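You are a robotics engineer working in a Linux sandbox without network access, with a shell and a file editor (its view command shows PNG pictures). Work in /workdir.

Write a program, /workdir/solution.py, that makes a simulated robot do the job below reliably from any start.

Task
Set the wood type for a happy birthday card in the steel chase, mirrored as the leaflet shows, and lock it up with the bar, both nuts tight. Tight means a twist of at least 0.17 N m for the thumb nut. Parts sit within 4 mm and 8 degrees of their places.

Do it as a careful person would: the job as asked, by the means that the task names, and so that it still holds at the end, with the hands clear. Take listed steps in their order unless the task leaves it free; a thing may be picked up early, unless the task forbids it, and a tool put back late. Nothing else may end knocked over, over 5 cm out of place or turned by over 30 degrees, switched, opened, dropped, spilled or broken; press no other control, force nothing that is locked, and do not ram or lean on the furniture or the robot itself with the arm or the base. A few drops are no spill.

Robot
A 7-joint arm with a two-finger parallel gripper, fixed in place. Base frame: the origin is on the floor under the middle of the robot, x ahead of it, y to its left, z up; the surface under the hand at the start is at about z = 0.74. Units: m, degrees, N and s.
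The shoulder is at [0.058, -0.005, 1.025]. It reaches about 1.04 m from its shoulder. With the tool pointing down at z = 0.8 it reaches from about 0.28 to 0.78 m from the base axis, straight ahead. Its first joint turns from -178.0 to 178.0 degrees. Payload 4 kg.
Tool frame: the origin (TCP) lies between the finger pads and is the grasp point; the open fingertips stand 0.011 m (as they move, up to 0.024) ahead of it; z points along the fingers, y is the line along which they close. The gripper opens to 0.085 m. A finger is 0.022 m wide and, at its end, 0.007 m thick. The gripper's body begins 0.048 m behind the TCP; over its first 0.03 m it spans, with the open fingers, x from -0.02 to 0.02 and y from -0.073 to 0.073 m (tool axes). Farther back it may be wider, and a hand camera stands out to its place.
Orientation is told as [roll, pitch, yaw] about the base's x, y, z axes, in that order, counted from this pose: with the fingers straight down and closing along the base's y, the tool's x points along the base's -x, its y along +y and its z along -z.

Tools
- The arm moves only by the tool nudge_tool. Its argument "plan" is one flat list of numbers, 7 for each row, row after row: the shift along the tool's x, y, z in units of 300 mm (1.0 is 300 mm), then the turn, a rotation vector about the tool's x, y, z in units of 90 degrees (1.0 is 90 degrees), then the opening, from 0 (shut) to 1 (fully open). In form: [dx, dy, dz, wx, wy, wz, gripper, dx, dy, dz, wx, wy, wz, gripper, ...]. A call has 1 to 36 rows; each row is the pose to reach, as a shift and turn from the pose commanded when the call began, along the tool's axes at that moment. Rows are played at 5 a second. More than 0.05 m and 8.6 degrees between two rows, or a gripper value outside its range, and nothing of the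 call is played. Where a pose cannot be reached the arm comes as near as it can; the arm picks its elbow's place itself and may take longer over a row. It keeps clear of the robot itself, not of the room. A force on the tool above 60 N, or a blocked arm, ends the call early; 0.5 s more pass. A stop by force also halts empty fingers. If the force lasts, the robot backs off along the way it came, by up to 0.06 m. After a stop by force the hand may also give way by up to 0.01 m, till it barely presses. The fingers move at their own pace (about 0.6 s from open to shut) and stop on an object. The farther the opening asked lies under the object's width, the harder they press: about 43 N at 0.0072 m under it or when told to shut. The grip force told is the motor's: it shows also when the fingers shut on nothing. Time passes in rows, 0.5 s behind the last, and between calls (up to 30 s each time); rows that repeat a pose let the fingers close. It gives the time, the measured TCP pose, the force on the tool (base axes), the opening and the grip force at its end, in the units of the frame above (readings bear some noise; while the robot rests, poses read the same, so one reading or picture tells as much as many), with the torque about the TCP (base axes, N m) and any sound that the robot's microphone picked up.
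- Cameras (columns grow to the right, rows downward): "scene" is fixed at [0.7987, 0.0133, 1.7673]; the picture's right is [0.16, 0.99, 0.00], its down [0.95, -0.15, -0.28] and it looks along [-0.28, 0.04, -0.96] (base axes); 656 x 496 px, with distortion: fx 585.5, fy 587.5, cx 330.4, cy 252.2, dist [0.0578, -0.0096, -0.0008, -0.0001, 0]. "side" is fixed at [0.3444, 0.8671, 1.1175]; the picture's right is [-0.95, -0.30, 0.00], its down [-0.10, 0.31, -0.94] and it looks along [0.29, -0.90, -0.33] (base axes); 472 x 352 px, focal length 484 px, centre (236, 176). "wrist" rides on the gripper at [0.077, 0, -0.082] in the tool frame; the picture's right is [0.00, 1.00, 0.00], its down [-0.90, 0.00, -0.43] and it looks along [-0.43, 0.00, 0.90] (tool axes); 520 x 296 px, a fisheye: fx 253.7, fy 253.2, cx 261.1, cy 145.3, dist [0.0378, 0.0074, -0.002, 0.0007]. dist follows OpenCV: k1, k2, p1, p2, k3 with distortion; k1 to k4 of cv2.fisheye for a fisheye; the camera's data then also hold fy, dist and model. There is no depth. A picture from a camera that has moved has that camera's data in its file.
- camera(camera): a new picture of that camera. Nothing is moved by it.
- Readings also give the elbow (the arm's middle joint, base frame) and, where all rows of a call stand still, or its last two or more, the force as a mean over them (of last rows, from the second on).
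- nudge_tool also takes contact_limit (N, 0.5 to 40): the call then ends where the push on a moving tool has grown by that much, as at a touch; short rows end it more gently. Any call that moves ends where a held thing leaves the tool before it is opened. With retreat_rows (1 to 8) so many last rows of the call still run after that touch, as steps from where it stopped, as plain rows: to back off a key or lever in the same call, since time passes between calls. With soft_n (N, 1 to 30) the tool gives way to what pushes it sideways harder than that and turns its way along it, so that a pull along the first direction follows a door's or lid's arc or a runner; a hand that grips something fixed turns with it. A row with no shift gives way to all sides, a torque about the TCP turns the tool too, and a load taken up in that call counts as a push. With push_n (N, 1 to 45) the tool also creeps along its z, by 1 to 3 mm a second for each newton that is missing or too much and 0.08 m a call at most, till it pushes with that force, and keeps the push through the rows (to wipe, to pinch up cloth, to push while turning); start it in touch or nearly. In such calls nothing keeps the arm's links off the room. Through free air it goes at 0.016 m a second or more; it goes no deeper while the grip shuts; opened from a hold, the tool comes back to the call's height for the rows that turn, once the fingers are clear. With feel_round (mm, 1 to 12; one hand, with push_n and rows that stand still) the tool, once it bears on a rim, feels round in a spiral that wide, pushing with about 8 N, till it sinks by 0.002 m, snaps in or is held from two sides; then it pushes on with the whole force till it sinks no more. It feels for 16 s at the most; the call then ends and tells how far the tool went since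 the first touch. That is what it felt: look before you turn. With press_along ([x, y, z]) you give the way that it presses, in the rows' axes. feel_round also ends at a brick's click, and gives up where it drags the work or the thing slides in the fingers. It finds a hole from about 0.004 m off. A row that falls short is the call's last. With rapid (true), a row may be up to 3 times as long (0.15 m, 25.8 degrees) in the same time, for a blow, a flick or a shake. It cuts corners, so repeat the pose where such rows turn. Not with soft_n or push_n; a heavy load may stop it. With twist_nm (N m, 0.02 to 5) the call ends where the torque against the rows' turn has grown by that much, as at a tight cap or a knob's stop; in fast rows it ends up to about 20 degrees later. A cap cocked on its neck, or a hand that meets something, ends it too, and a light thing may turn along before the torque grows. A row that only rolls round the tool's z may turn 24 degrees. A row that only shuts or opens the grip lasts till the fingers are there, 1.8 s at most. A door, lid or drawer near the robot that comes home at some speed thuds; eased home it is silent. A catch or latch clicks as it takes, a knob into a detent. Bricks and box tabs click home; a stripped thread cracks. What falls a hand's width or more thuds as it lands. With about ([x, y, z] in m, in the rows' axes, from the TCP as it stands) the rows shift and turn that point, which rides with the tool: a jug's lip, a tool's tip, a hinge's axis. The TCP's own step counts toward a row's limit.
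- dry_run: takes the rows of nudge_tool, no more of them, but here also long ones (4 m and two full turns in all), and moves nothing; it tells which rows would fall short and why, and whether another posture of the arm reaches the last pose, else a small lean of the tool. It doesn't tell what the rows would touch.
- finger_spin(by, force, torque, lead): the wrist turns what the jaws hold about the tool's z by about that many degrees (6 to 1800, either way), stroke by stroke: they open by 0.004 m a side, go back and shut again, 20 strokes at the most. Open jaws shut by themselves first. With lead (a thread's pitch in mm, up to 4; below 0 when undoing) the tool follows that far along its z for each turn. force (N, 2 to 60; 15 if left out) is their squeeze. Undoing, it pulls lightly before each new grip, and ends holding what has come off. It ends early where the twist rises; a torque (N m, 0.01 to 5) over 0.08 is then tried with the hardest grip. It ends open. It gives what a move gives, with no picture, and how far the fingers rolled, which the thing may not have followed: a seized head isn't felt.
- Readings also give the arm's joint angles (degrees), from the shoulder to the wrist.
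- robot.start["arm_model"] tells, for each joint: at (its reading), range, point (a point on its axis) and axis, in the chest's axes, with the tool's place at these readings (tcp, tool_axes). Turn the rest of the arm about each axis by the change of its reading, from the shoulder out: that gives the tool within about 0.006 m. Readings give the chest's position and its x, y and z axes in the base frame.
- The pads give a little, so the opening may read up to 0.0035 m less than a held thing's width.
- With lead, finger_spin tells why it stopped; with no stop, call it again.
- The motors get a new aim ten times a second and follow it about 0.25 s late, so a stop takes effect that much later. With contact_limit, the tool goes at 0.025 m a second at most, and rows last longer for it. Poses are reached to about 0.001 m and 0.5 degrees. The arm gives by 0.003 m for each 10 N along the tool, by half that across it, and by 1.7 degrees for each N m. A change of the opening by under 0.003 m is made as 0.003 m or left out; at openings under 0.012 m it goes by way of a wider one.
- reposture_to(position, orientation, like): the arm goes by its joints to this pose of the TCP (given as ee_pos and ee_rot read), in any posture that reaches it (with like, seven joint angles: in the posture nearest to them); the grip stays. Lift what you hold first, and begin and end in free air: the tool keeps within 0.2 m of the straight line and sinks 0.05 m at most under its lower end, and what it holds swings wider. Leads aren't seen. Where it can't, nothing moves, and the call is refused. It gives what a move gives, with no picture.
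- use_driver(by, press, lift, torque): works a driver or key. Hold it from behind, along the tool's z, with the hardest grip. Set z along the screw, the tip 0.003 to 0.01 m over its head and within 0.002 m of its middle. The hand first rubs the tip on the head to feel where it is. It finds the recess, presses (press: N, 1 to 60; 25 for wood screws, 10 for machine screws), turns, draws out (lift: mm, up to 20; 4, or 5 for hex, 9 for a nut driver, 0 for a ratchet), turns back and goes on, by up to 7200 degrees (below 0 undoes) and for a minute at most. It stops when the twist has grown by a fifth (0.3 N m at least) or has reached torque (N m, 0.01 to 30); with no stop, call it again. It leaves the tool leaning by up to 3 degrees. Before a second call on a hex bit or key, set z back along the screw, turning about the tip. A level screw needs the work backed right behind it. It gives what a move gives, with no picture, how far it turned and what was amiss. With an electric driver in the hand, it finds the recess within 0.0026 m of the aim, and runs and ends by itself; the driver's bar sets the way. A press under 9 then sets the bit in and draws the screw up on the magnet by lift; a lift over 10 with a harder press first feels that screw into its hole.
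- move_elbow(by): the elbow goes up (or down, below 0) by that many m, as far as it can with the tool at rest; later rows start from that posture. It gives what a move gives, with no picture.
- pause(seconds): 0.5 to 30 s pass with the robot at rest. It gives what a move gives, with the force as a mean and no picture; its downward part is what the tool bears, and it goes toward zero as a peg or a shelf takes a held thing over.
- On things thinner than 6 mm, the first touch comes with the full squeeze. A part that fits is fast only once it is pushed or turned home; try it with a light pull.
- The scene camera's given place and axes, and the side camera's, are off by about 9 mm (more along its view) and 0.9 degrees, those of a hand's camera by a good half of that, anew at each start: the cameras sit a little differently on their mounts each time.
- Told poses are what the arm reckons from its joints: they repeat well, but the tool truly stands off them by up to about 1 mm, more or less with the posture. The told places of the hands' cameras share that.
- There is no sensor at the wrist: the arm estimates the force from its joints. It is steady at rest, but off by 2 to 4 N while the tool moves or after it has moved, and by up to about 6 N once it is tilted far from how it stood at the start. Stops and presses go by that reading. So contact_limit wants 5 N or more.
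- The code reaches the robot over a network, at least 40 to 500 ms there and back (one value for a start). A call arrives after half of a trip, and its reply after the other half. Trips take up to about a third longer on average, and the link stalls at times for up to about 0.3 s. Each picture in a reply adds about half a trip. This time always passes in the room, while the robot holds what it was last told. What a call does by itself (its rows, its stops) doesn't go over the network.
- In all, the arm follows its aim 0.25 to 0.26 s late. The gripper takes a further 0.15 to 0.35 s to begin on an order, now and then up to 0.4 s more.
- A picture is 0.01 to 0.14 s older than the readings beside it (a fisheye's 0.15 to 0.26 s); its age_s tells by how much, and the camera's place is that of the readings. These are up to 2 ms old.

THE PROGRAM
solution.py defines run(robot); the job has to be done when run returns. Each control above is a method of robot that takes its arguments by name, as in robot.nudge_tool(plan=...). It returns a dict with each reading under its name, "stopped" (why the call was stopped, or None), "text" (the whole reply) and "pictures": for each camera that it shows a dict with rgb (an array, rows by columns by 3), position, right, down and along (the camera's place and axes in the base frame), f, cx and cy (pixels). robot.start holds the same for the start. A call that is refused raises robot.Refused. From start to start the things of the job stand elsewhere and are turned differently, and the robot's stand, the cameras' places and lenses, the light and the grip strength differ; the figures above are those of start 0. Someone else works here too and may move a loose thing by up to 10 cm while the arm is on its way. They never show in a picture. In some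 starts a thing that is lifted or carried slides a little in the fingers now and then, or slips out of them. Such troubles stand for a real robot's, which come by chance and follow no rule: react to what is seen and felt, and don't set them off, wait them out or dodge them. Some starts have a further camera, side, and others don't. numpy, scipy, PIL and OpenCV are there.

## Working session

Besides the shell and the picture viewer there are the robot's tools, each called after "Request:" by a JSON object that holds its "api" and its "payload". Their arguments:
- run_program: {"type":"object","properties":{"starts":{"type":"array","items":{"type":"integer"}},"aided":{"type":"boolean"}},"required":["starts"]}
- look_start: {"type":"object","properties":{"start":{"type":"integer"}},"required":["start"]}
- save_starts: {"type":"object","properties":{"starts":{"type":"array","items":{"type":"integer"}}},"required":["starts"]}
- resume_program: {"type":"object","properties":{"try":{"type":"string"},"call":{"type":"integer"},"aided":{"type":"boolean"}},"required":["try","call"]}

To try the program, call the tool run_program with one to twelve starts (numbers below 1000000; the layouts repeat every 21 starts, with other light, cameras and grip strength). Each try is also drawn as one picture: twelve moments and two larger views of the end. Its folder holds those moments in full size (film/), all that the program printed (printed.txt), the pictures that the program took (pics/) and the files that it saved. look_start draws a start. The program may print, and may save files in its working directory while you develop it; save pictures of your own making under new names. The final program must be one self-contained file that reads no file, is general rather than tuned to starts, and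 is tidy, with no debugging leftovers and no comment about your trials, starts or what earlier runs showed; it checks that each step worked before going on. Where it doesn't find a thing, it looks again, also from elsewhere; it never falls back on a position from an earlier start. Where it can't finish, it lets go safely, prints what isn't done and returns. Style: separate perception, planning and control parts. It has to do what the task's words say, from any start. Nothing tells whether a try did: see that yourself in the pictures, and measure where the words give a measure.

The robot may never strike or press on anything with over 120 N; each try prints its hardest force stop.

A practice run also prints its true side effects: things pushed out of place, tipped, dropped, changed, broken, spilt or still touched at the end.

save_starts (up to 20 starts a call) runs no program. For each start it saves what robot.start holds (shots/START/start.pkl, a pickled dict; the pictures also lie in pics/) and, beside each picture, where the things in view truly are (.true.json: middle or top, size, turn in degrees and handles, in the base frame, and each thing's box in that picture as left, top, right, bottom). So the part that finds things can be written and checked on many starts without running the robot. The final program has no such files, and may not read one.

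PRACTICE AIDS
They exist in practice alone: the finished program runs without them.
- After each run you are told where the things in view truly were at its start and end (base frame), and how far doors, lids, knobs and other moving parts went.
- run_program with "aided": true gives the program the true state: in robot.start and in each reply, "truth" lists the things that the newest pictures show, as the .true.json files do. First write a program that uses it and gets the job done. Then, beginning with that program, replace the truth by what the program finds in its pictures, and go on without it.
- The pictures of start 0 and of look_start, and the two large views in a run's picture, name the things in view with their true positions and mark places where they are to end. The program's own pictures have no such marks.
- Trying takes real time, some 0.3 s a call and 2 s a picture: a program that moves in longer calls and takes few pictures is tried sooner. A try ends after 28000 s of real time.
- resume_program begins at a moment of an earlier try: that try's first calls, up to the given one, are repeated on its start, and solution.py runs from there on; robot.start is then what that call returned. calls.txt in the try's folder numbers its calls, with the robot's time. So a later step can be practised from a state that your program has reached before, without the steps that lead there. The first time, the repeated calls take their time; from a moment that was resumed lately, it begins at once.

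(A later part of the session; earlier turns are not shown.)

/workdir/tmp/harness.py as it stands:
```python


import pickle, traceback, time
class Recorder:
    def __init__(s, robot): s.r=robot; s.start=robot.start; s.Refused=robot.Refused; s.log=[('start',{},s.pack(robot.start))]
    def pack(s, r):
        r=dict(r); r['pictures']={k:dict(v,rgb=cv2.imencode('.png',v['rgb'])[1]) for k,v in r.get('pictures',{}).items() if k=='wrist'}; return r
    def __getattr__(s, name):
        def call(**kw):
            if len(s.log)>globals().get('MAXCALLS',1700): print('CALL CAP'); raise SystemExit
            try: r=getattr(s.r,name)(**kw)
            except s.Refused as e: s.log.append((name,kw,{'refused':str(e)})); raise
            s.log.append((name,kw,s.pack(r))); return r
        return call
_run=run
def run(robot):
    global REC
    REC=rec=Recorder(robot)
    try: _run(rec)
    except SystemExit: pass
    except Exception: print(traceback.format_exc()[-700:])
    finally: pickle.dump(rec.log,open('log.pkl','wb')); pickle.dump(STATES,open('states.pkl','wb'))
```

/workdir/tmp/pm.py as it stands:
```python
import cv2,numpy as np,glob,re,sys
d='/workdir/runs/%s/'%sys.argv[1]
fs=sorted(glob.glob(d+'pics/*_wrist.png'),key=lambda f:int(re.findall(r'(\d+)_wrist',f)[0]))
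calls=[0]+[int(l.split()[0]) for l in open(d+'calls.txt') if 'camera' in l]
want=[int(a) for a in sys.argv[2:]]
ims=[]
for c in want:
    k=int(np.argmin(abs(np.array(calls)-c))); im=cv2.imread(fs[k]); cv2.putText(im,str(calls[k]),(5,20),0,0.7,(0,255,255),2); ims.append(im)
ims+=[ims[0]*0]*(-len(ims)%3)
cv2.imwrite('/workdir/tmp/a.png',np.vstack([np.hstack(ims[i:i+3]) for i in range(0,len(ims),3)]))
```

Request:
{"api": "run_program", "payload": {"starts": [126,127,128,129,130,132,133,134,136,138]}}

```text
start 126: the program ran to its end; ended at 530 s after 248 calls; force stops 0; side effects: none; picture: runs/046_start126/film.png
truly, at the start (base frame, m): type chase middle [0.574, 0.042, 0.751], turned -90.0 degrees; daisy block middle [0.65, 0.377, 0.757], turned -87.0 degrees; letter h block middle [0.59, 0.273, 0.757], turned -89.0 degrees; letter a block middle [0.65, 0.325, 0.757], turned -92.0 degrees; letter p block middle [0.579, 0.389, 0.757], turned 142.0 degrees; letter p block middle [0.641, -0.285, 0.757], turned -97.0 degrees; letter y block middle [0.65, 0.273, 0.757], turned -90.0 degrees; daisy block middle [0.648, -0.181, 0.757], turned -94.0 degrees; letter b block middle [0.581, -0.28, 0.757], turned -96.0 degrees; letter i block middle [0.728, 0.275, 0.757], turned 169.0 degrees; letter r block middle [0.588, -0.163, 0.757], turned -151.0 degrees; letter t block middle [0.71, 0.325, 0.757], turned -93.0 degrees; letter h block middle [0.644, -0.233, 0.757], turned -92.0 degrees; letter d block middle [0.59, 0.325, 0.757], turned -91.0 degrees; letter a block middle [0.716, -0.293, 0.757], turned -19.0 degrees; letter y block middle [0.744, -0.117, 0.752], turned -106.0 degrees
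truly, at the end (base frame, m): type chase middle [0.574, 0.042, 0.751], turned -90.0 degrees; daisy block middle [0.65, 0.377, 0.757], turned -87.0 degrees; letter h block middle [0.59, 0.273, 0.757], turned -89.0 degrees; letter a block middle [0.65, 0.325, 0.757], turned -92.0 degrees; letter p block middle [0.579, 0.389, 0.757], turned 142.0 degrees; letter p block middle [0.641, -0.285, 0.757], turned -97.0 degrees; letter y block middle [0.65, 0.273, 0.757], turned -90.0 degrees; daisy block middle [0.648, -0.181, 0.757], turned -94.0 degrees; letter b block middle [0.581, -0.28, 0.757], turned -96.0 degrees; letter i block middle [0.728, 0.275, 0.757], turned 169.0 degrees; letter r block middle [0.588, -0.163, 0.757], turned -151.0 degrees; letter t block middle [0.71, 0.325, 0.757], turned -93.0 degrees; letter h block middle [0.644, -0.233, 0.757], turned -92.0 degrees; letter d block middle [0.59, 0.325, 0.757], turned -91.0 degrees; letter a block middle [0.716, -0.293, 0.757], turned -19.0 degrees; letter y block middle [0.744, -0.117, 0.752], turned -106.0 degrees
#64 the spacer trouble: test drop
#90 the spacer trouble: test drop
#116 the spacer trouble: test drop
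#212 the bar trouble: test drop
DONE 4

start 127: the program ran to its end; ended at 1686 s after 572 calls; force stops 0; side effects: none; picture: runs/046_start127/film.png
truly, at the start (base frame, m): type chase middle [0.526, 0.077, 0.751], turned -93.0 degrees; daisy block middle [0.6, 0.427, 0.757], turned -87.0 degrees; letter h block middle [0.54, 0.323, 0.757], turned -89.0 degrees; letter a block middle [0.6, 0.375, 0.757], turned -92.0 degrees; letter p block middle [0.54, 0.427, 0.757], turned -93.0 degrees; letter p block middle [0.6, -0.227, 0.757], turned -93.0 degrees; letter y block middle [0.6, 0.323, 0.757], turned -90.0 degrees; daisy block middle [0.6, -0.123, 0.757], turned -90.0 degrees; letter b block middle [0.654, -0.233, 0.757], turned -59.0 degrees; letter i block middle [0.647, 0.323, 0.757], turned -164.0 degrees; letter r block middle [0.54, -0.123, 0.757], turned -89.0 degrees; letter t block middle [0.66, 0.375, 0.757], turned -93.0 degrees; letter h block middle [0.6, -0.175, 0.757], turned -88.0 degrees; letter d block middle [0.54, 0.375, 0.757], turned -91.0 degrees; letter a block middle [0.535, -0.236, 0.757], turned 27.0 degrees; letter y block middle [0.66, -0.123, 0.757], turned -91.0 degrees
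truly, at the end (base frame, m): type chase middle [0.526, 0.077, 0.751], turned -93.0 degrees; daisy block middle [0.6, 0.427, 0.757], turned -87.0 degrees; letter h block middle [0.54, 0.323, 0.757], turned -89.0 degrees; letter a block middle [0.6, 0.375, 0.757], turned -92.0 degrees; letter p block middle [0.54, 0.427, 0.757], turned -93.0 degrees; letter p block middle [0.6, -0.227, 0.757], turned -93.0 degrees; letter y block middle [0.6, 0.323, 0.757], turned -90.0 degrees; daisy block middle [0.6, -0.123, 0.757], turned -90.0 degrees; letter b block middle [0.654, -0.233, 0.757], turned -59.0 degrees; letter i block middle [0.647, 0.323, 0.757], turned -164.0 degrees; letter r block middle [0.54, -0.123, 0.757], turned -89.0 degrees; letter t block middle [0.66, 0.375, 0.757], turned -93.0 degrees; letter h block middle [0.6, -0.175, 0.757], turned -88.0 degrees; letter d block middle [0.54, 0.375, 0.757], turned -91.0 degrees; letter a block middle [0.535, -0.236, 0.757], turned 27.0 degrees; letter y block middle [0.66, -0.123, 0.757], turned -91.0 degrees
#64 the spacer trouble: test drop
#92 the spacer trouble: test drop
#118 the spacer trouble: test drop
#213 the bar trouble: test drop
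#373 the bar trouble: it is not to be found
#454 the bar trouble: test drop
#536 the bar trouble: test drop
DONE 6

start 128: the program ran to its end; ended at 799 s after 375 calls; force stops 0; side effects: none; picture: runs/046_start128/film.png
truly, at the start (base frame, m): type chase middle [0.529, -0.02, 0.751], turned -94.0 degrees; daisy block middle [0.6, 0.327, 0.757], turned -87.0 degrees; letter h block middle [0.54, 0.223, 0.757], turned -89.0 degrees; letter a block middle [0.6, 0.275, 0.757], turned -92.0 degrees; letter p block middle [0.54, 0.327, 0.757], turned -93.0 degrees; letter p block middle [0.599, -0.305, 0.757], turned -18.0 degrees; letter y block middle [0.6, 0.223, 0.757], turned -90.0 degrees; daisy block middle [0.6, -0.223, 0.757], turned -90.0 degrees; letter b block middle [0.534, -0.335, 0.757], turned 6.0 degrees; letter i block middle [0.66, 0.223, 0.757], turned -91.0 degrees; letter r block middle [0.543, -0.207, 0.757], turned -91.0 degrees; letter t block middle [0.675, 0.26, 0.757], turned -106.0 degrees; letter h block middle [0.65, -0.338, 0.757], turned -38.0 degrees; letter d block middle [0.54, 0.275, 0.757], turned -91.0 degrees; letter a block middle [0.523, -0.276, 0.757], turned 90.0 degrees; letter y block middle [0.712, -0.173, 0.752], turned 76.0 degrees
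truly, at the end (base frame, m): type chase middle [0.529, -0.02, 0.751], turned -94.0 degrees; daisy block middle [0.6, 0.327, 0.757], turned -87.0 degrees; letter h block middle [0.54, 0.223, 0.757], turned -89.0 degrees; letter a block middle [0.6, 0.275, 0.757], turned -92.0 degrees; letter p block middle [0.54, 0.327, 0.757], turned -93.0 degrees; letter p block middle [0.599, -0.305, 0.757], turned -18.0 degrees; letter y block middle [0.6, 0.223, 0.757], turned -90.0 degrees; daisy block middle [0.6, -0.223, 0.757], turned -90.0 degrees; letter b block middle [0.534, -0.335, 0.757], turned 6.0 degrees; letter i block middle [0.66, 0.223, 0.757], turned -91.0 degrees; letter r block middle [0.543, -0.207, 0.757], turned -91.0 degrees; letter t block middle [0.675, 0.26, 0.757], turned -106.0 degrees; letter h block middle [0.65, -0.338, 0.757], turned -38.0 degrees; letter d block middle [0.54, 0.275, 0.757], turned -91.0 degrees; letter a block middle [0.523, -0.276, 0.757], turned 90.0 degrees; letter y block middle [0.712, -0.173, 0.752], turned 76.0 degrees
#63 the spacer trouble: test drop
#79 the spacer trouble: test drop
#106 the spacer trouble: test drop
#180 the spacer trouble: stopped in row 1: the held thing left the tool; the commande
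#226 the bar trouble: test drop
#258 the bar trouble: test drop
#290 the bar trouble: test drop
DONE 6

start 129: the program ran to its end; ended at 752 s after 351 calls; force stops 0; side effects: none; picture: runs/046_start129/film.png
truly, at the start (base frame, m): type chase middle [0.592, -0.04, 0.751], turned -92.0 degrees; daisy block middle [0.65, 0.277, 0.757], turned -87.0 degrees; letter h block middle [0.59, 0.173, 0.757], turned -89.0 degrees; letter a block middle [0.65, 0.225, 0.757], turned -92.0 degrees; letter p block middle [0.59, 0.277, 0.757], turned -93.0 degrees; letter p block middle [0.647, -0.391, 0.757], turned 17.0 degrees; letter y block middle [0.641, 0.181, 0.757], turned -138.0 degrees; daisy block middle [0.65, -0.273, 0.757], turned -90.0 degrees; letter b block middle [0.59, -0.377, 0.757], turned -92.0 degrees; letter i block middle [0.71, 0.173, 0.757], turned -91.0 degrees; letter r block middle [0.57, -0.258, 0.757], turned 168.0 degrees; letter t block middle [0.71, 0.225, 0.757], turned -93.0 degrees; letter h block middle [0.65, -0.325, 0.757], turned -88.0 degrees; letter d block middle [0.59, 0.225, 0.757], turned -91.0 degrees; letter a block middle [0.578, -0.333, 0.757], turned 170.0 degrees; letter y block middle [0.71, -0.273, 0.757], turned -91.0 degrees
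truly, at the end (base frame, m): type chase middle [0.592, -0.04, 0.751], turned -92.0 degrees; daisy block middle [0.65, 0.277, 0.757], turned -87.0 degrees; letter h block middle [0.59, 0.173, 0.757], turned -89.0 degrees; letter a block middle [0.65, 0.225, 0.757], turned -92.0 degrees; letter p block middle [0.59, 0.277, 0.757], turned -93.0 degrees; letter p block middle [0.647, -0.391, 0.757], turned 17.0 degrees; letter y block middle [0.641, 0.181, 0.757], turned -138.0 degrees; daisy block middle [0.65, -0.273, 0.757], turned -90.0 degrees; letter b block middle [0.59, -0.377, 0.757], turned -92.0 degrees; letter i block middle [0.706, 0.174, 0.757], turned -95.0 degrees; letter r block middle [0.57, -0.258, 0.757], turned 168.0 degrees; letter t block middle [0.71, 0.225, 0.757], turned -93.0 degrees; letter h block middle [0.65, -0.325, 0.757], turned -88.0 degrees; letter d block middle [0.59, 0.225, 0.757], turned -91.0 degrees; letter a block middle [0.578, -0.333, 0.757], turned 170.0 degrees; letter y block middle [0.71, -0.273, 0.757], turned -91.0 degrees
#63 the spacer trouble: test drop
#89 the spacer trouble: test drop
#117 the spacer trouble: test drop
#211 the bar trouble: test drop
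#233 the bar trouble: test drop
#265 the bar trouble: test drop
DONE 6

start 130: the program ran to its end; ended at 789 s after 379 calls; force stops 0; side effects: none; picture: runs/046_start130/film.png
truly, at the start (base frame, m): type chase middle [0.475, -0.11, 0.751], turned -49.0 degrees; daisy block middle [0.6, 0.227, 0.757], turned -87.0 degrees; letter h block middle [0.54, 0.123, 0.757], turned -89.0 degrees; letter a block middle [0.6, 0.175, 0.757], turned -92.0 degrees; letter p block middle [0.54, 0.227, 0.757], turned -93.0 degrees; letter p block middle [0.6, -0.427, 0.757], turned -93.0 degrees; letter y block middle [0.6, 0.123, 0.757], turned -90.0 degrees; daisy block middle [0.531, -0.386, 0.757], turned -87.0 degrees; letter b block middle [0.54, -0.427, 0.757], turned -92.0 degrees; letter i block middle [0.685, 0.107, 0.757], turned 173.0 degrees; letter r block middle [0.55, -0.31, 0.757], turned -104.0 degrees; letter t block middle [0.66, 0.175, 0.757], turned -93.0 degrees; letter h block middle [0.59, -0.37, 0.757], turned 11.0 degrees; letter d block middle [0.54, 0.175, 0.757], turned -91.0 degrees; letter a block middle [0.653, -0.438, 0.757], turned -169.0 degrees; letter y block middle [0.621, -0.312, 0.757], turned -2.0 degrees
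truly, at the end (base frame, m): type chase middle [0.475, -0.11, 0.751], turned -49.0 degrees; daisy block middle [0.6, 0.227, 0.757], turned -87.0 degrees; letter h block middle [0.54, 0.123, 0.757], turned -89.0 degrees; letter a block middle [0.6, 0.175, 0.757], turned -92.0 degrees; letter p block middle [0.54, 0.227, 0.757], turned -93.0 degrees; letter p block middle [0.6, -0.427, 0.757], turned -93.0 degrees; letter y block middle [0.6, 0.123, 0.757], turned -90.0 degrees; daisy block middle [0.531, -0.386, 0.757], turned -87.0 degrees; letter b block middle [0.54, -0.427, 0.757], turned -92.0 degrees; letter i block middle [0.685, 0.107, 0.757], turned 173.0 degrees; letter r block middle [0.55, -0.31, 0.757], turned -104.0 degrees; letter t block middle [0.66, 0.175, 0.757], turned -93.0 degrees; letter h block middle [0.59, -0.37, 0.757], turned 11.0 degrees; letter d block middle [0.54, 0.175, 0.757], turned -91.0 degrees; letter a block middle [0.653, -0.438, 0.757], turned -169.0 degrees; letter y block middle [0.621, -0.312, 0.757], turned -2.0 degrees
#62 the spacer trouble: test drop
#91 staged spacer
#102 staged spacer
#111 the spacer trouble: test drop
#137 the spacer trouble: test drop
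#230 the bar trouble: test drop
#262 the bar trouble: test drop
#294 the bar trouble: test drop
DONE 6

start 132: the program ran to its end; ended at 990 s after 409 calls; force stops 0; side effects: none; picture: runs/046_start132/film.png
truly, at the start (base frame, m): type chase middle [0.528, 0.002, 0.751], turned -90.0 degrees; daisy block middle [0.6, 0.327, 0.757], turned -87.0 degrees; letter h block middle [0.554, 0.209, 0.757], turned -24.0 degrees; letter a block middle [0.6, 0.275, 0.757], turned -92.0 degrees; letter p block middle [0.54, 0.327, 0.757], turned -93.0 degrees; letter p block middle [0.665, -0.339, 0.757], turned -30.0 degrees; letter y block middle [0.6, 0.223, 0.757], turned -90.0 degrees; daisy block middle [0.602, -0.225, 0.757], turned -93.0 degrees; letter b block middle [0.554, -0.335, 0.757], turned -146.0 degrees; letter i block middle [0.668, 0.209, 0.757], turned 23.0 degrees; letter r block middle [0.543, -0.222, 0.757], turned -92.0 degrees; letter t block middle [0.66, 0.275, 0.757], turned -93.0 degrees; letter h block middle [0.6, -0.277, 0.757], turned -91.0 degrees; letter d block middle [0.54, 0.275, 0.757], turned -91.0 degrees; letter a block middle [0.54, -0.274, 0.757], turned -90.0 degrees; letter y block middle [0.662, -0.228, 0.757], turned -94.0 degrees
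truly, at the end (base frame, m): type chase middle [0.528, 0.002, 0.751], turned -90.0 degrees; daisy block middle [0.6, 0.327, 0.757], turned -87.0 degrees; letter h block middle [0.554, 0.209, 0.757], turned -24.0 degrees; letter a block middle [0.6, 0.275, 0.757], turned -92.0 degrees; letter p block middle [0.54, 0.327, 0.757], turned -93.0 degrees; letter p block middle [0.665, -0.339, 0.757], turned -30.0 degrees; letter y block middle [0.6, 0.223, 0.757], turned -90.0 degrees; daisy block middle [0.602, -0.225, 0.757], turned -93.0 degrees; letter b block middle [0.554, -0.335, 0.757], turned -146.0 degrees; letter i block middle [0.668, 0.209, 0.757], turned 23.0 degrees; letter r block middle [0.543, -0.222, 0.757], turned -92.0 degrees; letter t block middle [0.66, 0.275, 0.757], turned -93.0 degrees; letter h block middle [0.6, -0.277, 0.757], turned -91.0 degrees; letter d block middle [0.54, 0.275, 0.757], turned -91.0 degrees; letter a block middle [0.54, -0.274, 0.757], turned -90.0 degrees; letter y block middle [0.662, -0.228, 0.757], turned -94.0 degrees
#63 the spacer trouble: test drop
#89 the spacer trouble: test drop
#115 the spacer trouble: test drop
#194 staged spacer
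#205 staged spacer
#217 staged spacer
#244 the bar trouble: test drop
#266 the bar trouble: test drop
#288 the bar trouble: test drop
#372 staged bar
#390 staged bar
DONE 6

start 133: the program ran to its end; ended at 807 s after 391 calls; force stops 0; side effects: none; picture: runs/046_start133/film.png
truly, at the start (base frame, m): type chase middle [0.587, 0.092, 0.751], turned -87.0 degrees; daisy block middle [0.65, 0.427, 0.757], turned -87.0 degrees; letter h block middle [0.59, 0.323, 0.757], turned -89.0 degrees; letter a block middle [0.65, 0.375, 0.757], turned -92.0 degrees; letter p block middle [0.59, 0.427, 0.757], turned -93.0 degrees; letter p block middle [0.642, -0.238, 0.757], turned -103.0 degrees; letter y block middle [0.65, 0.323, 0.757], turned -90.0 degrees; daisy block middle [0.661, -0.136, 0.757], turned -100.0 degrees; letter b block middle [0.583, -0.227, 0.757], turned -102.0 degrees; letter i block middle [0.7, 0.316, 0.757], turned -31.0 degrees; letter r block middle [0.601, -0.125, 0.757], turned -99.0 degrees; letter t block middle [0.71, 0.375, 0.757], turned -93.0 degrees; letter h block middle [0.651, -0.187, 0.757], turned -98.0 degrees; letter d block middle [0.59, 0.375, 0.757], turned -91.0 degrees; letter a block middle [0.592, -0.176, 0.757], turned -97.0 degrees; letter y block middle [0.72, -0.146, 0.757], turned -101.0 degrees
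truly, at the end (base frame, m): type chase middle [0.587, 0.092, 0.751], turned -87.0 degrees; daisy block middle [0.65, 0.427, 0.757], turned -87.0 degrees; letter h block middle [0.59, 0.323, 0.757], turned -89.0 degrees; letter a block middle [0.65, 0.375, 0.757], turned -92.0 degrees; letter p block middle [0.59, 0.427, 0.757], turned -93.0 degrees; letter p block middle [0.642, -0.238, 0.757], turned -103.0 degrees; letter y block middle [0.65, 0.323, 0.757], turned -90.0 degrees; daisy block middle [0.661, -0.136, 0.757], turned -100.0 degrees; letter b block middle [0.583, -0.227, 0.757], turned -102.0 degrees; letter i block middle [0.7, 0.316, 0.757], turned -31.0 degrees; letter r block middle [0.601, -0.125, 0.757], turned -99.0 degrees; letter t block middle [0.71, 0.375, 0.757], turned -93.0 degrees; letter h block middle [0.651, -0.187, 0.757], turned -98.0 degrees; letter d block middle [0.59, 0.375, 0.757], turned -91.0 degrees; letter a block middle [0.592, -0.176, 0.757], turned -97.0 degrees; letter y block middle [0.72, -0.146, 0.757], turned -101.0 degrees
#63 the spacer trouble: test drop
#90 the spacer trouble: test drop
#118 the spacer trouble: test drop
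#198 staged spacer
#209 staged spacer
#221 staged spacer
#248 the bar trouble: test drop
#270 the bar trouble: test drop
#304 the bar trouble: test drop
DONE 6

start 134: the program ran to its end; ended at 1052 s after 451 calls; force stops 0; side effects: none; picture: runs/046_start134/film.png
truly, at the start (base frame, m): type chase middle [0.542, 0.014, 0.751], turned -82.0 degrees; daisy block middle [0.65, 0.327, 0.757], turned -87.0 degrees; letter h block middle [0.59, 0.223, 0.757], turned -89.0 degrees; letter a block middle [0.65, 0.275, 0.757], turned -92.0 degrees; letter p block middle [0.59, 0.327, 0.757], turned -93.0 degrees; letter p block middle [0.649, -0.334, 0.757], turned -91.0 degrees; letter y block middle [0.65, 0.223, 0.757], turned -90.0 degrees; daisy block middle [0.63, -0.215, 0.757], turned -3.0 degrees; letter b block middle [0.59, -0.322, 0.757], turned -78.0 degrees; letter i block middle [0.71, 0.223, 0.757], turned -91.0 degrees; letter r block middle [0.586, -0.231, 0.757], turned -87.0 degrees; letter t block middle [0.71, 0.275, 0.757], turned -93.0 degrees; letter h block middle [0.647, -0.282, 0.757], turned -86.0 degrees; letter d block middle [0.59, 0.275, 0.757], turned -91.0 degrees; letter a block middle [0.587, -0.283, 0.757], turned -85.0 degrees; letter y block middle [0.709, -0.237, 0.757], turned 111.0 degrees
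truly, at the end (base frame, m): type chase middle [0.542, 0.014, 0.751], turned -82.0 degrees; daisy block middle [0.65, 0.327, 0.757], turned -87.0 degrees; letter h block middle [0.59, 0.223, 0.757], turned -89.0 degrees; letter a block middle [0.65, 0.275, 0.757], turned -92.0 degrees; letter p block middle [0.59, 0.327, 0.757], turned -93.0 degrees; letter p block middle [0.649, -0.334, 0.757], turned -91.0 degrees; letter y block middle [0.65, 0.223, 0.757], turned -90.0 degrees; daisy block middle [0.63, -0.215, 0.757], turned -3.0 degrees; letter b block middle [0.59, -0.322, 0.757], turned -78.0 degrees; letter i block middle [0.71, 0.223, 0.757], turned -91.0 degrees; letter r block middle [0.586, -0.231, 0.757], turned -87.0 degrees; letter t block middle [0.71, 0.275, 0.757], turned -93.0 degrees; letter h block middle [0.647, -0.282, 0.757], turned -86.0 degrees; letter d block middle [0.59, 0.275, 0.757], turned -91.0 degrees; letter a block middle [0.587, -0.283, 0.757], turned -85.0 degrees; letter y block middle [0.709, -0.237, 0.757], turned 111.0 degrees
#83 the spacer trouble: test drop
#112 staged spacer
#123 staged spacer
#132 the spacer trouble: test drop
#158 the spacer trouble: test drop
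#268 the bar trouble: test drop
#300 the bar trouble: test drop
#354 the bar trouble: test drop
DONE 6

start 136: the program ran to its end; ended at 893 s after 417 calls; force stops 0; side effects: none; picture: runs/046_start136/film.png
truly, at the start (base frame, m): type chase middle [0.519, 0.05, 0.751], turned -65.0 degrees; daisy block middle [0.65, 0.377, 0.757], turned -87.0 degrees; letter h block middle [0.59, 0.273, 0.757], turned -89.0 degrees; letter a block middle [0.65, 0.325, 0.757], turned -92.0 degrees; letter p block middle [0.59, 0.377, 0.757], turned -93.0 degrees; letter p block middle [0.664, -0.282, 0.757], turned 11.0 degrees; letter y block middle [0.65, 0.273, 0.757], turned -90.0 degrees; daisy block middle [0.65, -0.173, 0.757], turned -90.0 degrees; letter b block middle [0.649, -0.229, 0.757], turned -41.0 degrees; letter i block middle [0.71, 0.273, 0.757], turned -91.0 degrees; letter r block middle [0.59, -0.173, 0.757], turned -89.0 degrees; letter t block middle [0.71, 0.325, 0.757], turned -93.0 degrees; letter h block middle [0.713, -0.272, 0.757], turned -63.0 degrees; letter d block middle [0.59, 0.325, 0.757], turned -91.0 degrees; letter a block middle [0.59, -0.225, 0.757], turned -87.0 degrees; letter y block middle [0.773, -0.133, 0.752], turned 86.0 degrees
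truly, at the end (base frame, m): type chase middle [0.519, 0.05, 0.751], turned -65.0 degrees; daisy block middle [0.65, 0.377, 0.757], turned -87.0 degrees; letter h block middle [0.59, 0.273, 0.757], turned -89.0 degrees; letter a block middle [0.65, 0.325, 0.757], turned -92.0 degrees; letter p block middle [0.59, 0.377, 0.757], turned -93.0 degrees; letter p block middle [0.664, -0.282, 0.757], turned 11.0 degrees; letter y block middle [0.65, 0.273, 0.757], turned -90.0 degrees; daisy block middle [0.65, -0.173, 0.757], turned -90.0 degrees; letter b block middle [0.649, -0.229, 0.757], turned -41.0 degrees; letter i block middle [0.71, 0.273, 0.757], turned -91.0 degrees; letter r block middle [0.59, -0.173, 0.757], turned -89.0 degrees; letter t block middle [0.71, 0.325, 0.757], turned -93.0 degrees; letter h block middle [0.713, -0.272, 0.757], turned -63.0 degrees; letter d block middle [0.59, 0.325, 0.757], turned -91.0 degrees; letter a block middle [0.59, -0.225, 0.757], turned -87.0 degrees; letter y block middle [0.773, -0.133, 0.752], turned 86.0 degrees
#62 the spacer trouble: it did not come up with the hand
#87 the spacer trouble: test drop
#114 the spacer trouble: test drop
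#190 the spacer trouble: test drop
#234 the bar trouble: test drop
#288 the bar trouble: test drop
#332 the bar trouble: test drop
DONE 6

start 138: the program ran to its end; ended at 776 s after 360 calls; force stops 0; side effects: none; picture: runs/046_start138/film.png
truly, at the start (base frame, m): type chase middle [0.536, 0.008, 0.751], turned -90.0 degrees; daisy block middle [0.6, 0.327, 0.757], turned -87.0 degrees; letter h block middle [0.54, 0.223, 0.757], turned -89.0 degrees; letter a block middle [0.6, 0.275, 0.757], turned -92.0 degrees; letter p block middle [0.54, 0.327, 0.757], turned -93.0 degrees; letter p block middle [0.6, -0.327, 0.757], turned -93.0 degrees; letter y block middle [0.6, 0.223, 0.757], turned -90.0 degrees; daisy block middle [0.6, -0.223, 0.757], turned -90.0 degrees; letter b block middle [0.54, -0.327, 0.757], turned -92.0 degrees; letter i block middle [0.671, 0.226, 0.757], turned -24.0 degrees; letter r block middle [0.54, -0.223, 0.757], turned -89.0 degrees; letter t block middle [0.67, 0.276, 0.757], turned -103.0 degrees; letter h block middle [0.6, -0.275, 0.757], turned -88.0 degrees; letter d block middle [0.54, 0.275, 0.757], turned -91.0 degrees; letter a block middle [0.54, -0.275, 0.757], turned -87.0 degrees; letter y block middle [0.67, -0.208, 0.757], turned -31.0 degrees
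truly, at the end (base frame, m): type chase middle [0.536, 0.008, 0.751], turned -90.0 degrees; daisy block middle [0.6, 0.327, 0.757], turned -87.0 degrees; letter h block middle [0.54, 0.223, 0.757], turned -89.0 degrees; letter a block middle [0.6, 0.275, 0.757], turned -92.0 degrees; letter p block middle [0.54, 0.327, 0.757], turned -93.0 degrees; letter p block middle [0.6, -0.327, 0.757], turned -93.0 degrees; letter y block middle [0.6, 0.223, 0.757], turned -90.0 degrees; daisy block middle [0.6, -0.223, 0.757], turned -90.0 degrees; letter b block middle [0.54, -0.327, 0.757], turned -92.0 degrees; letter i block middle [0.671, 0.226, 0.757], turned -24.0 degrees; letter r block middle [0.54, -0.223, 0.757], turned -89.0 degrees; letter t block middle [0.67, 0.276, 0.757], turned -103.0 degrees; letter h block middle [0.6, -0.275, 0.757], turned -88.0 degrees; letter d block middle [0.54, 0.275, 0.757], turned -91.0 degrees; letter a block middle [0.54, -0.275, 0.757], turned -87.0 degrees; letter y block middle [0.67, -0.208, 0.757], turned -31.0 degrees
#63 the spacer trouble: test drop
#89 the spacer trouble: test drop
#116 the spacer trouble: test drop
#211 the bar trouble: test drop
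#243 the bar trouble: test drop
#275 the bar trouble: test drop
DONE 6
```

```bash
cd /workdir; sed -n '/#213/,/#454/p' runs/046_start127/trace.txt | grep -v "elbow\|chase True" | cut -c1-160 | head -40; python tmp/pm.py 046_start127 216 218 220 224 228 232
```

```text
  !! TROUBLE #213 test drop
  recover #213 
   adopt [] ['1.28', '1.01', '0.79', '0.68', '0.62'] doubt ['bar', 'bar']
   examined bar 603.2 104.4 750.3 5 -> []
   examined bar 593.0 111.2 764.0 5 -> []
   adopt [] ['1.08'] doubt ['bar']
   examined bar 591.8 94.8 777.6 5 -> []
   adopt [] ['1.28', '1.01', '0.79', '0.68', '0.62'] doubt ['bar', 'bar']
   adopt [] ['1.08'] doubt ['bar']
   adopt [] ['0.56', '0.53', '0.52', '0.50', '0.50', '0.50'] doubt ['L']
   missing ['bar']
== #257 t634 the bar
   adopt [] ['1.40', '1.03', '0.89', '0.75', '0.73'] doubt ['bar', 'bar']
   examined bar 598.6 107.1 748.6 5 -> []
   adopt [] ['1.40', '1.03', '0.89', '0.75', '0.73'] doubt ['bar', 'bar']
   adopt [] ['0.57', '0.53', '0.47', '0.46', '0.46', '0.46'] doubt ['I']
   adopt [] ['1.40', '0.69'] doubt ['bar']
   adopt [] ['1.40', '0.69'] doubt ['bar']
   adopt [] ['0.64', '0.55', '0.53', '0.49', '0.49', '0.49'] doubt ['I', 'L']
   adopt [] ['1.40', '0.93', '0.79', '0.63'] doubt ['bar']
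   adopt [] ['1.40', '0.93', '0.79', '0.63'] doubt ['bar']
   adopt [] ['0.63', '0.46', '0.44', '0.44', '0.43', '0.43'] doubt ['I']
   adopt [('I', 0, '0', '637.9 439.1 756.5')] ['0.72', '0.60', '0.54', '0.52', '0.51', '0.50'] doubt ['I']
   adopt [] ['1.33', '0.95', '0.79', '0.78'] doubt ['bar']
   adopt [] ['1.33', '0.95', '0.79', '0.78'] doubt ['bar']
   adopt [] ['0.60', '0.57', '0.51', '0.49', '0.44', '0.44'] doubt ['I', 'I']
   adopt [] ['1.25'] doubt ['bar']
   adopt [] ['1.25'] doubt ['bar']
   adopt [] ['0.60', '0.60', '0.55', '0.53', '0.51', '0.50'] doubt ['L', 'L']
   adopt [] ['1.40', '1.05', '0.85', '0.71'] doubt ['bar']
   adopt [] ['1.40', '1.05', '0.85', '0.71'] doubt ['bar']
   adopt [] ['0.61', '0.61', '0.60', '0.59', '0.58', '0.58'] doubt ['I', 'I', 'I', 'I', 'L', 'I']
   adopt [] ['0.56', '0.53', '0.49', '0.45', '0.42', '0.41'] doubt ['I']
   adopt [] ['0.99', '0.89', '0.87'] doubt ['bar']
   examined bar 576.2 70.3 765.7 5 -> []
   adopt [] ['0.99', '0.89', '0.87'] doubt ['bar']
   confirm I False 0.04 moved 0.0 0.0 0.0 0.0 0.0 0.0 
   review dropped ['I']
   adopt [] ['0.63', '0.59', '0.44', '0.36', '0.36'] doubt ['I']
   adopt [] ['0.61', '0.60', '0.59', '0.54', '0.49', '0.46'] doubt ['I', 'L']
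```

View /workdir/tmp/a.png

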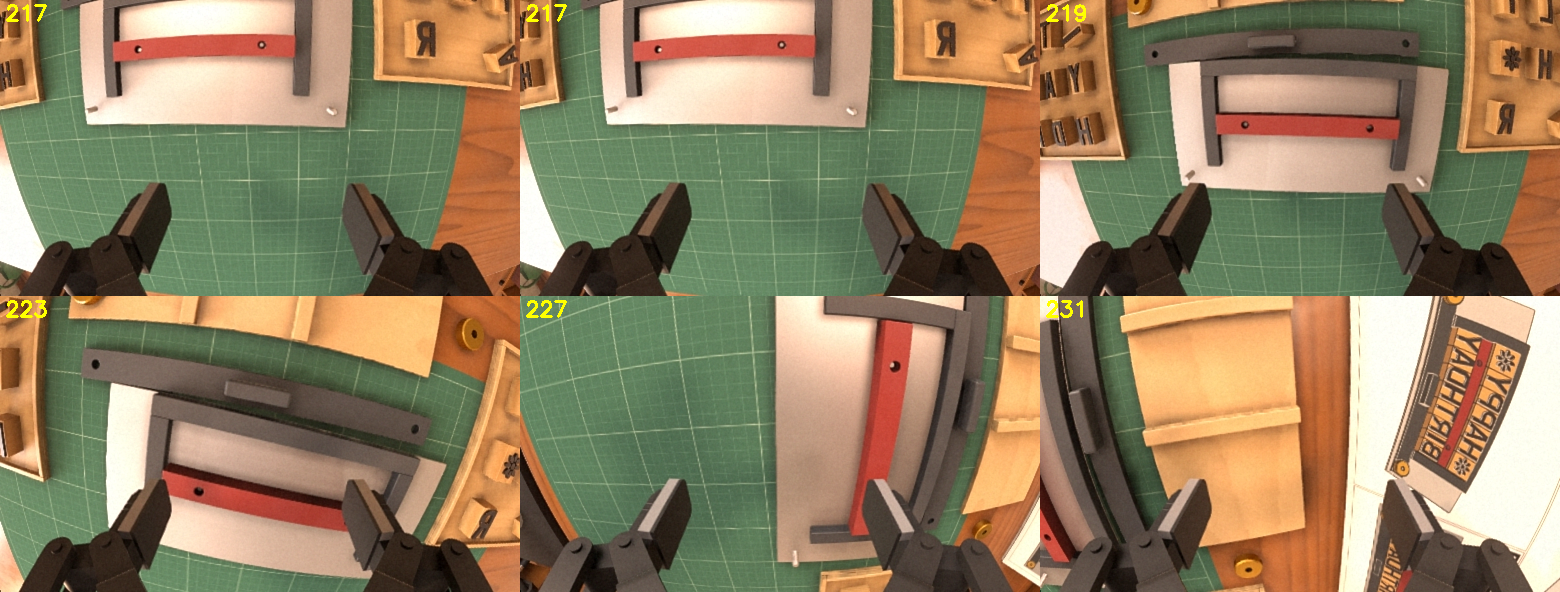

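```bash
cd /workdir; ls; wc -l src/*.py; cat build.sh
```

```text
__pycache__
build.sh
explore_lib.py
pics
runs
shots
solution.py
src
start0
tmp
    90 src/00_head.py
   228 src/10_shapes.py
    27 src/15_hand.py
   148 src/20_view.py
   258 src/30_find.py
   356 src/35_bench.py
   190 src/40_plan.py
   313 src/45_grasp.py
   108 src/50_arm.py
   570 src/60_job.py
  2288 total
#!/bin/sh
cd /workdir; cat src/*.py > solution.py
if [ "$1" = resume ]; then python - "$2" "$3" >> solution.py <<'P'
import sys,pickle,base64
s=pickle.load(open(f'/workdir/runs/{sys.argv[1]}/states.pkl','rb'))[int(sys.argv[2])]
print('\nRESUME=%r\nCALL0=%s'%(base64.b64encode(pickle.dumps(s)),sys.argv[2]))
P
fi
[ "$1" = final ] || cat tmp/trace.py tmp/harness.py >> solution.py
[ -n "$EXTRA" ] && cat $EXTRA >> solution.py
python -m py_compile solution.py
```

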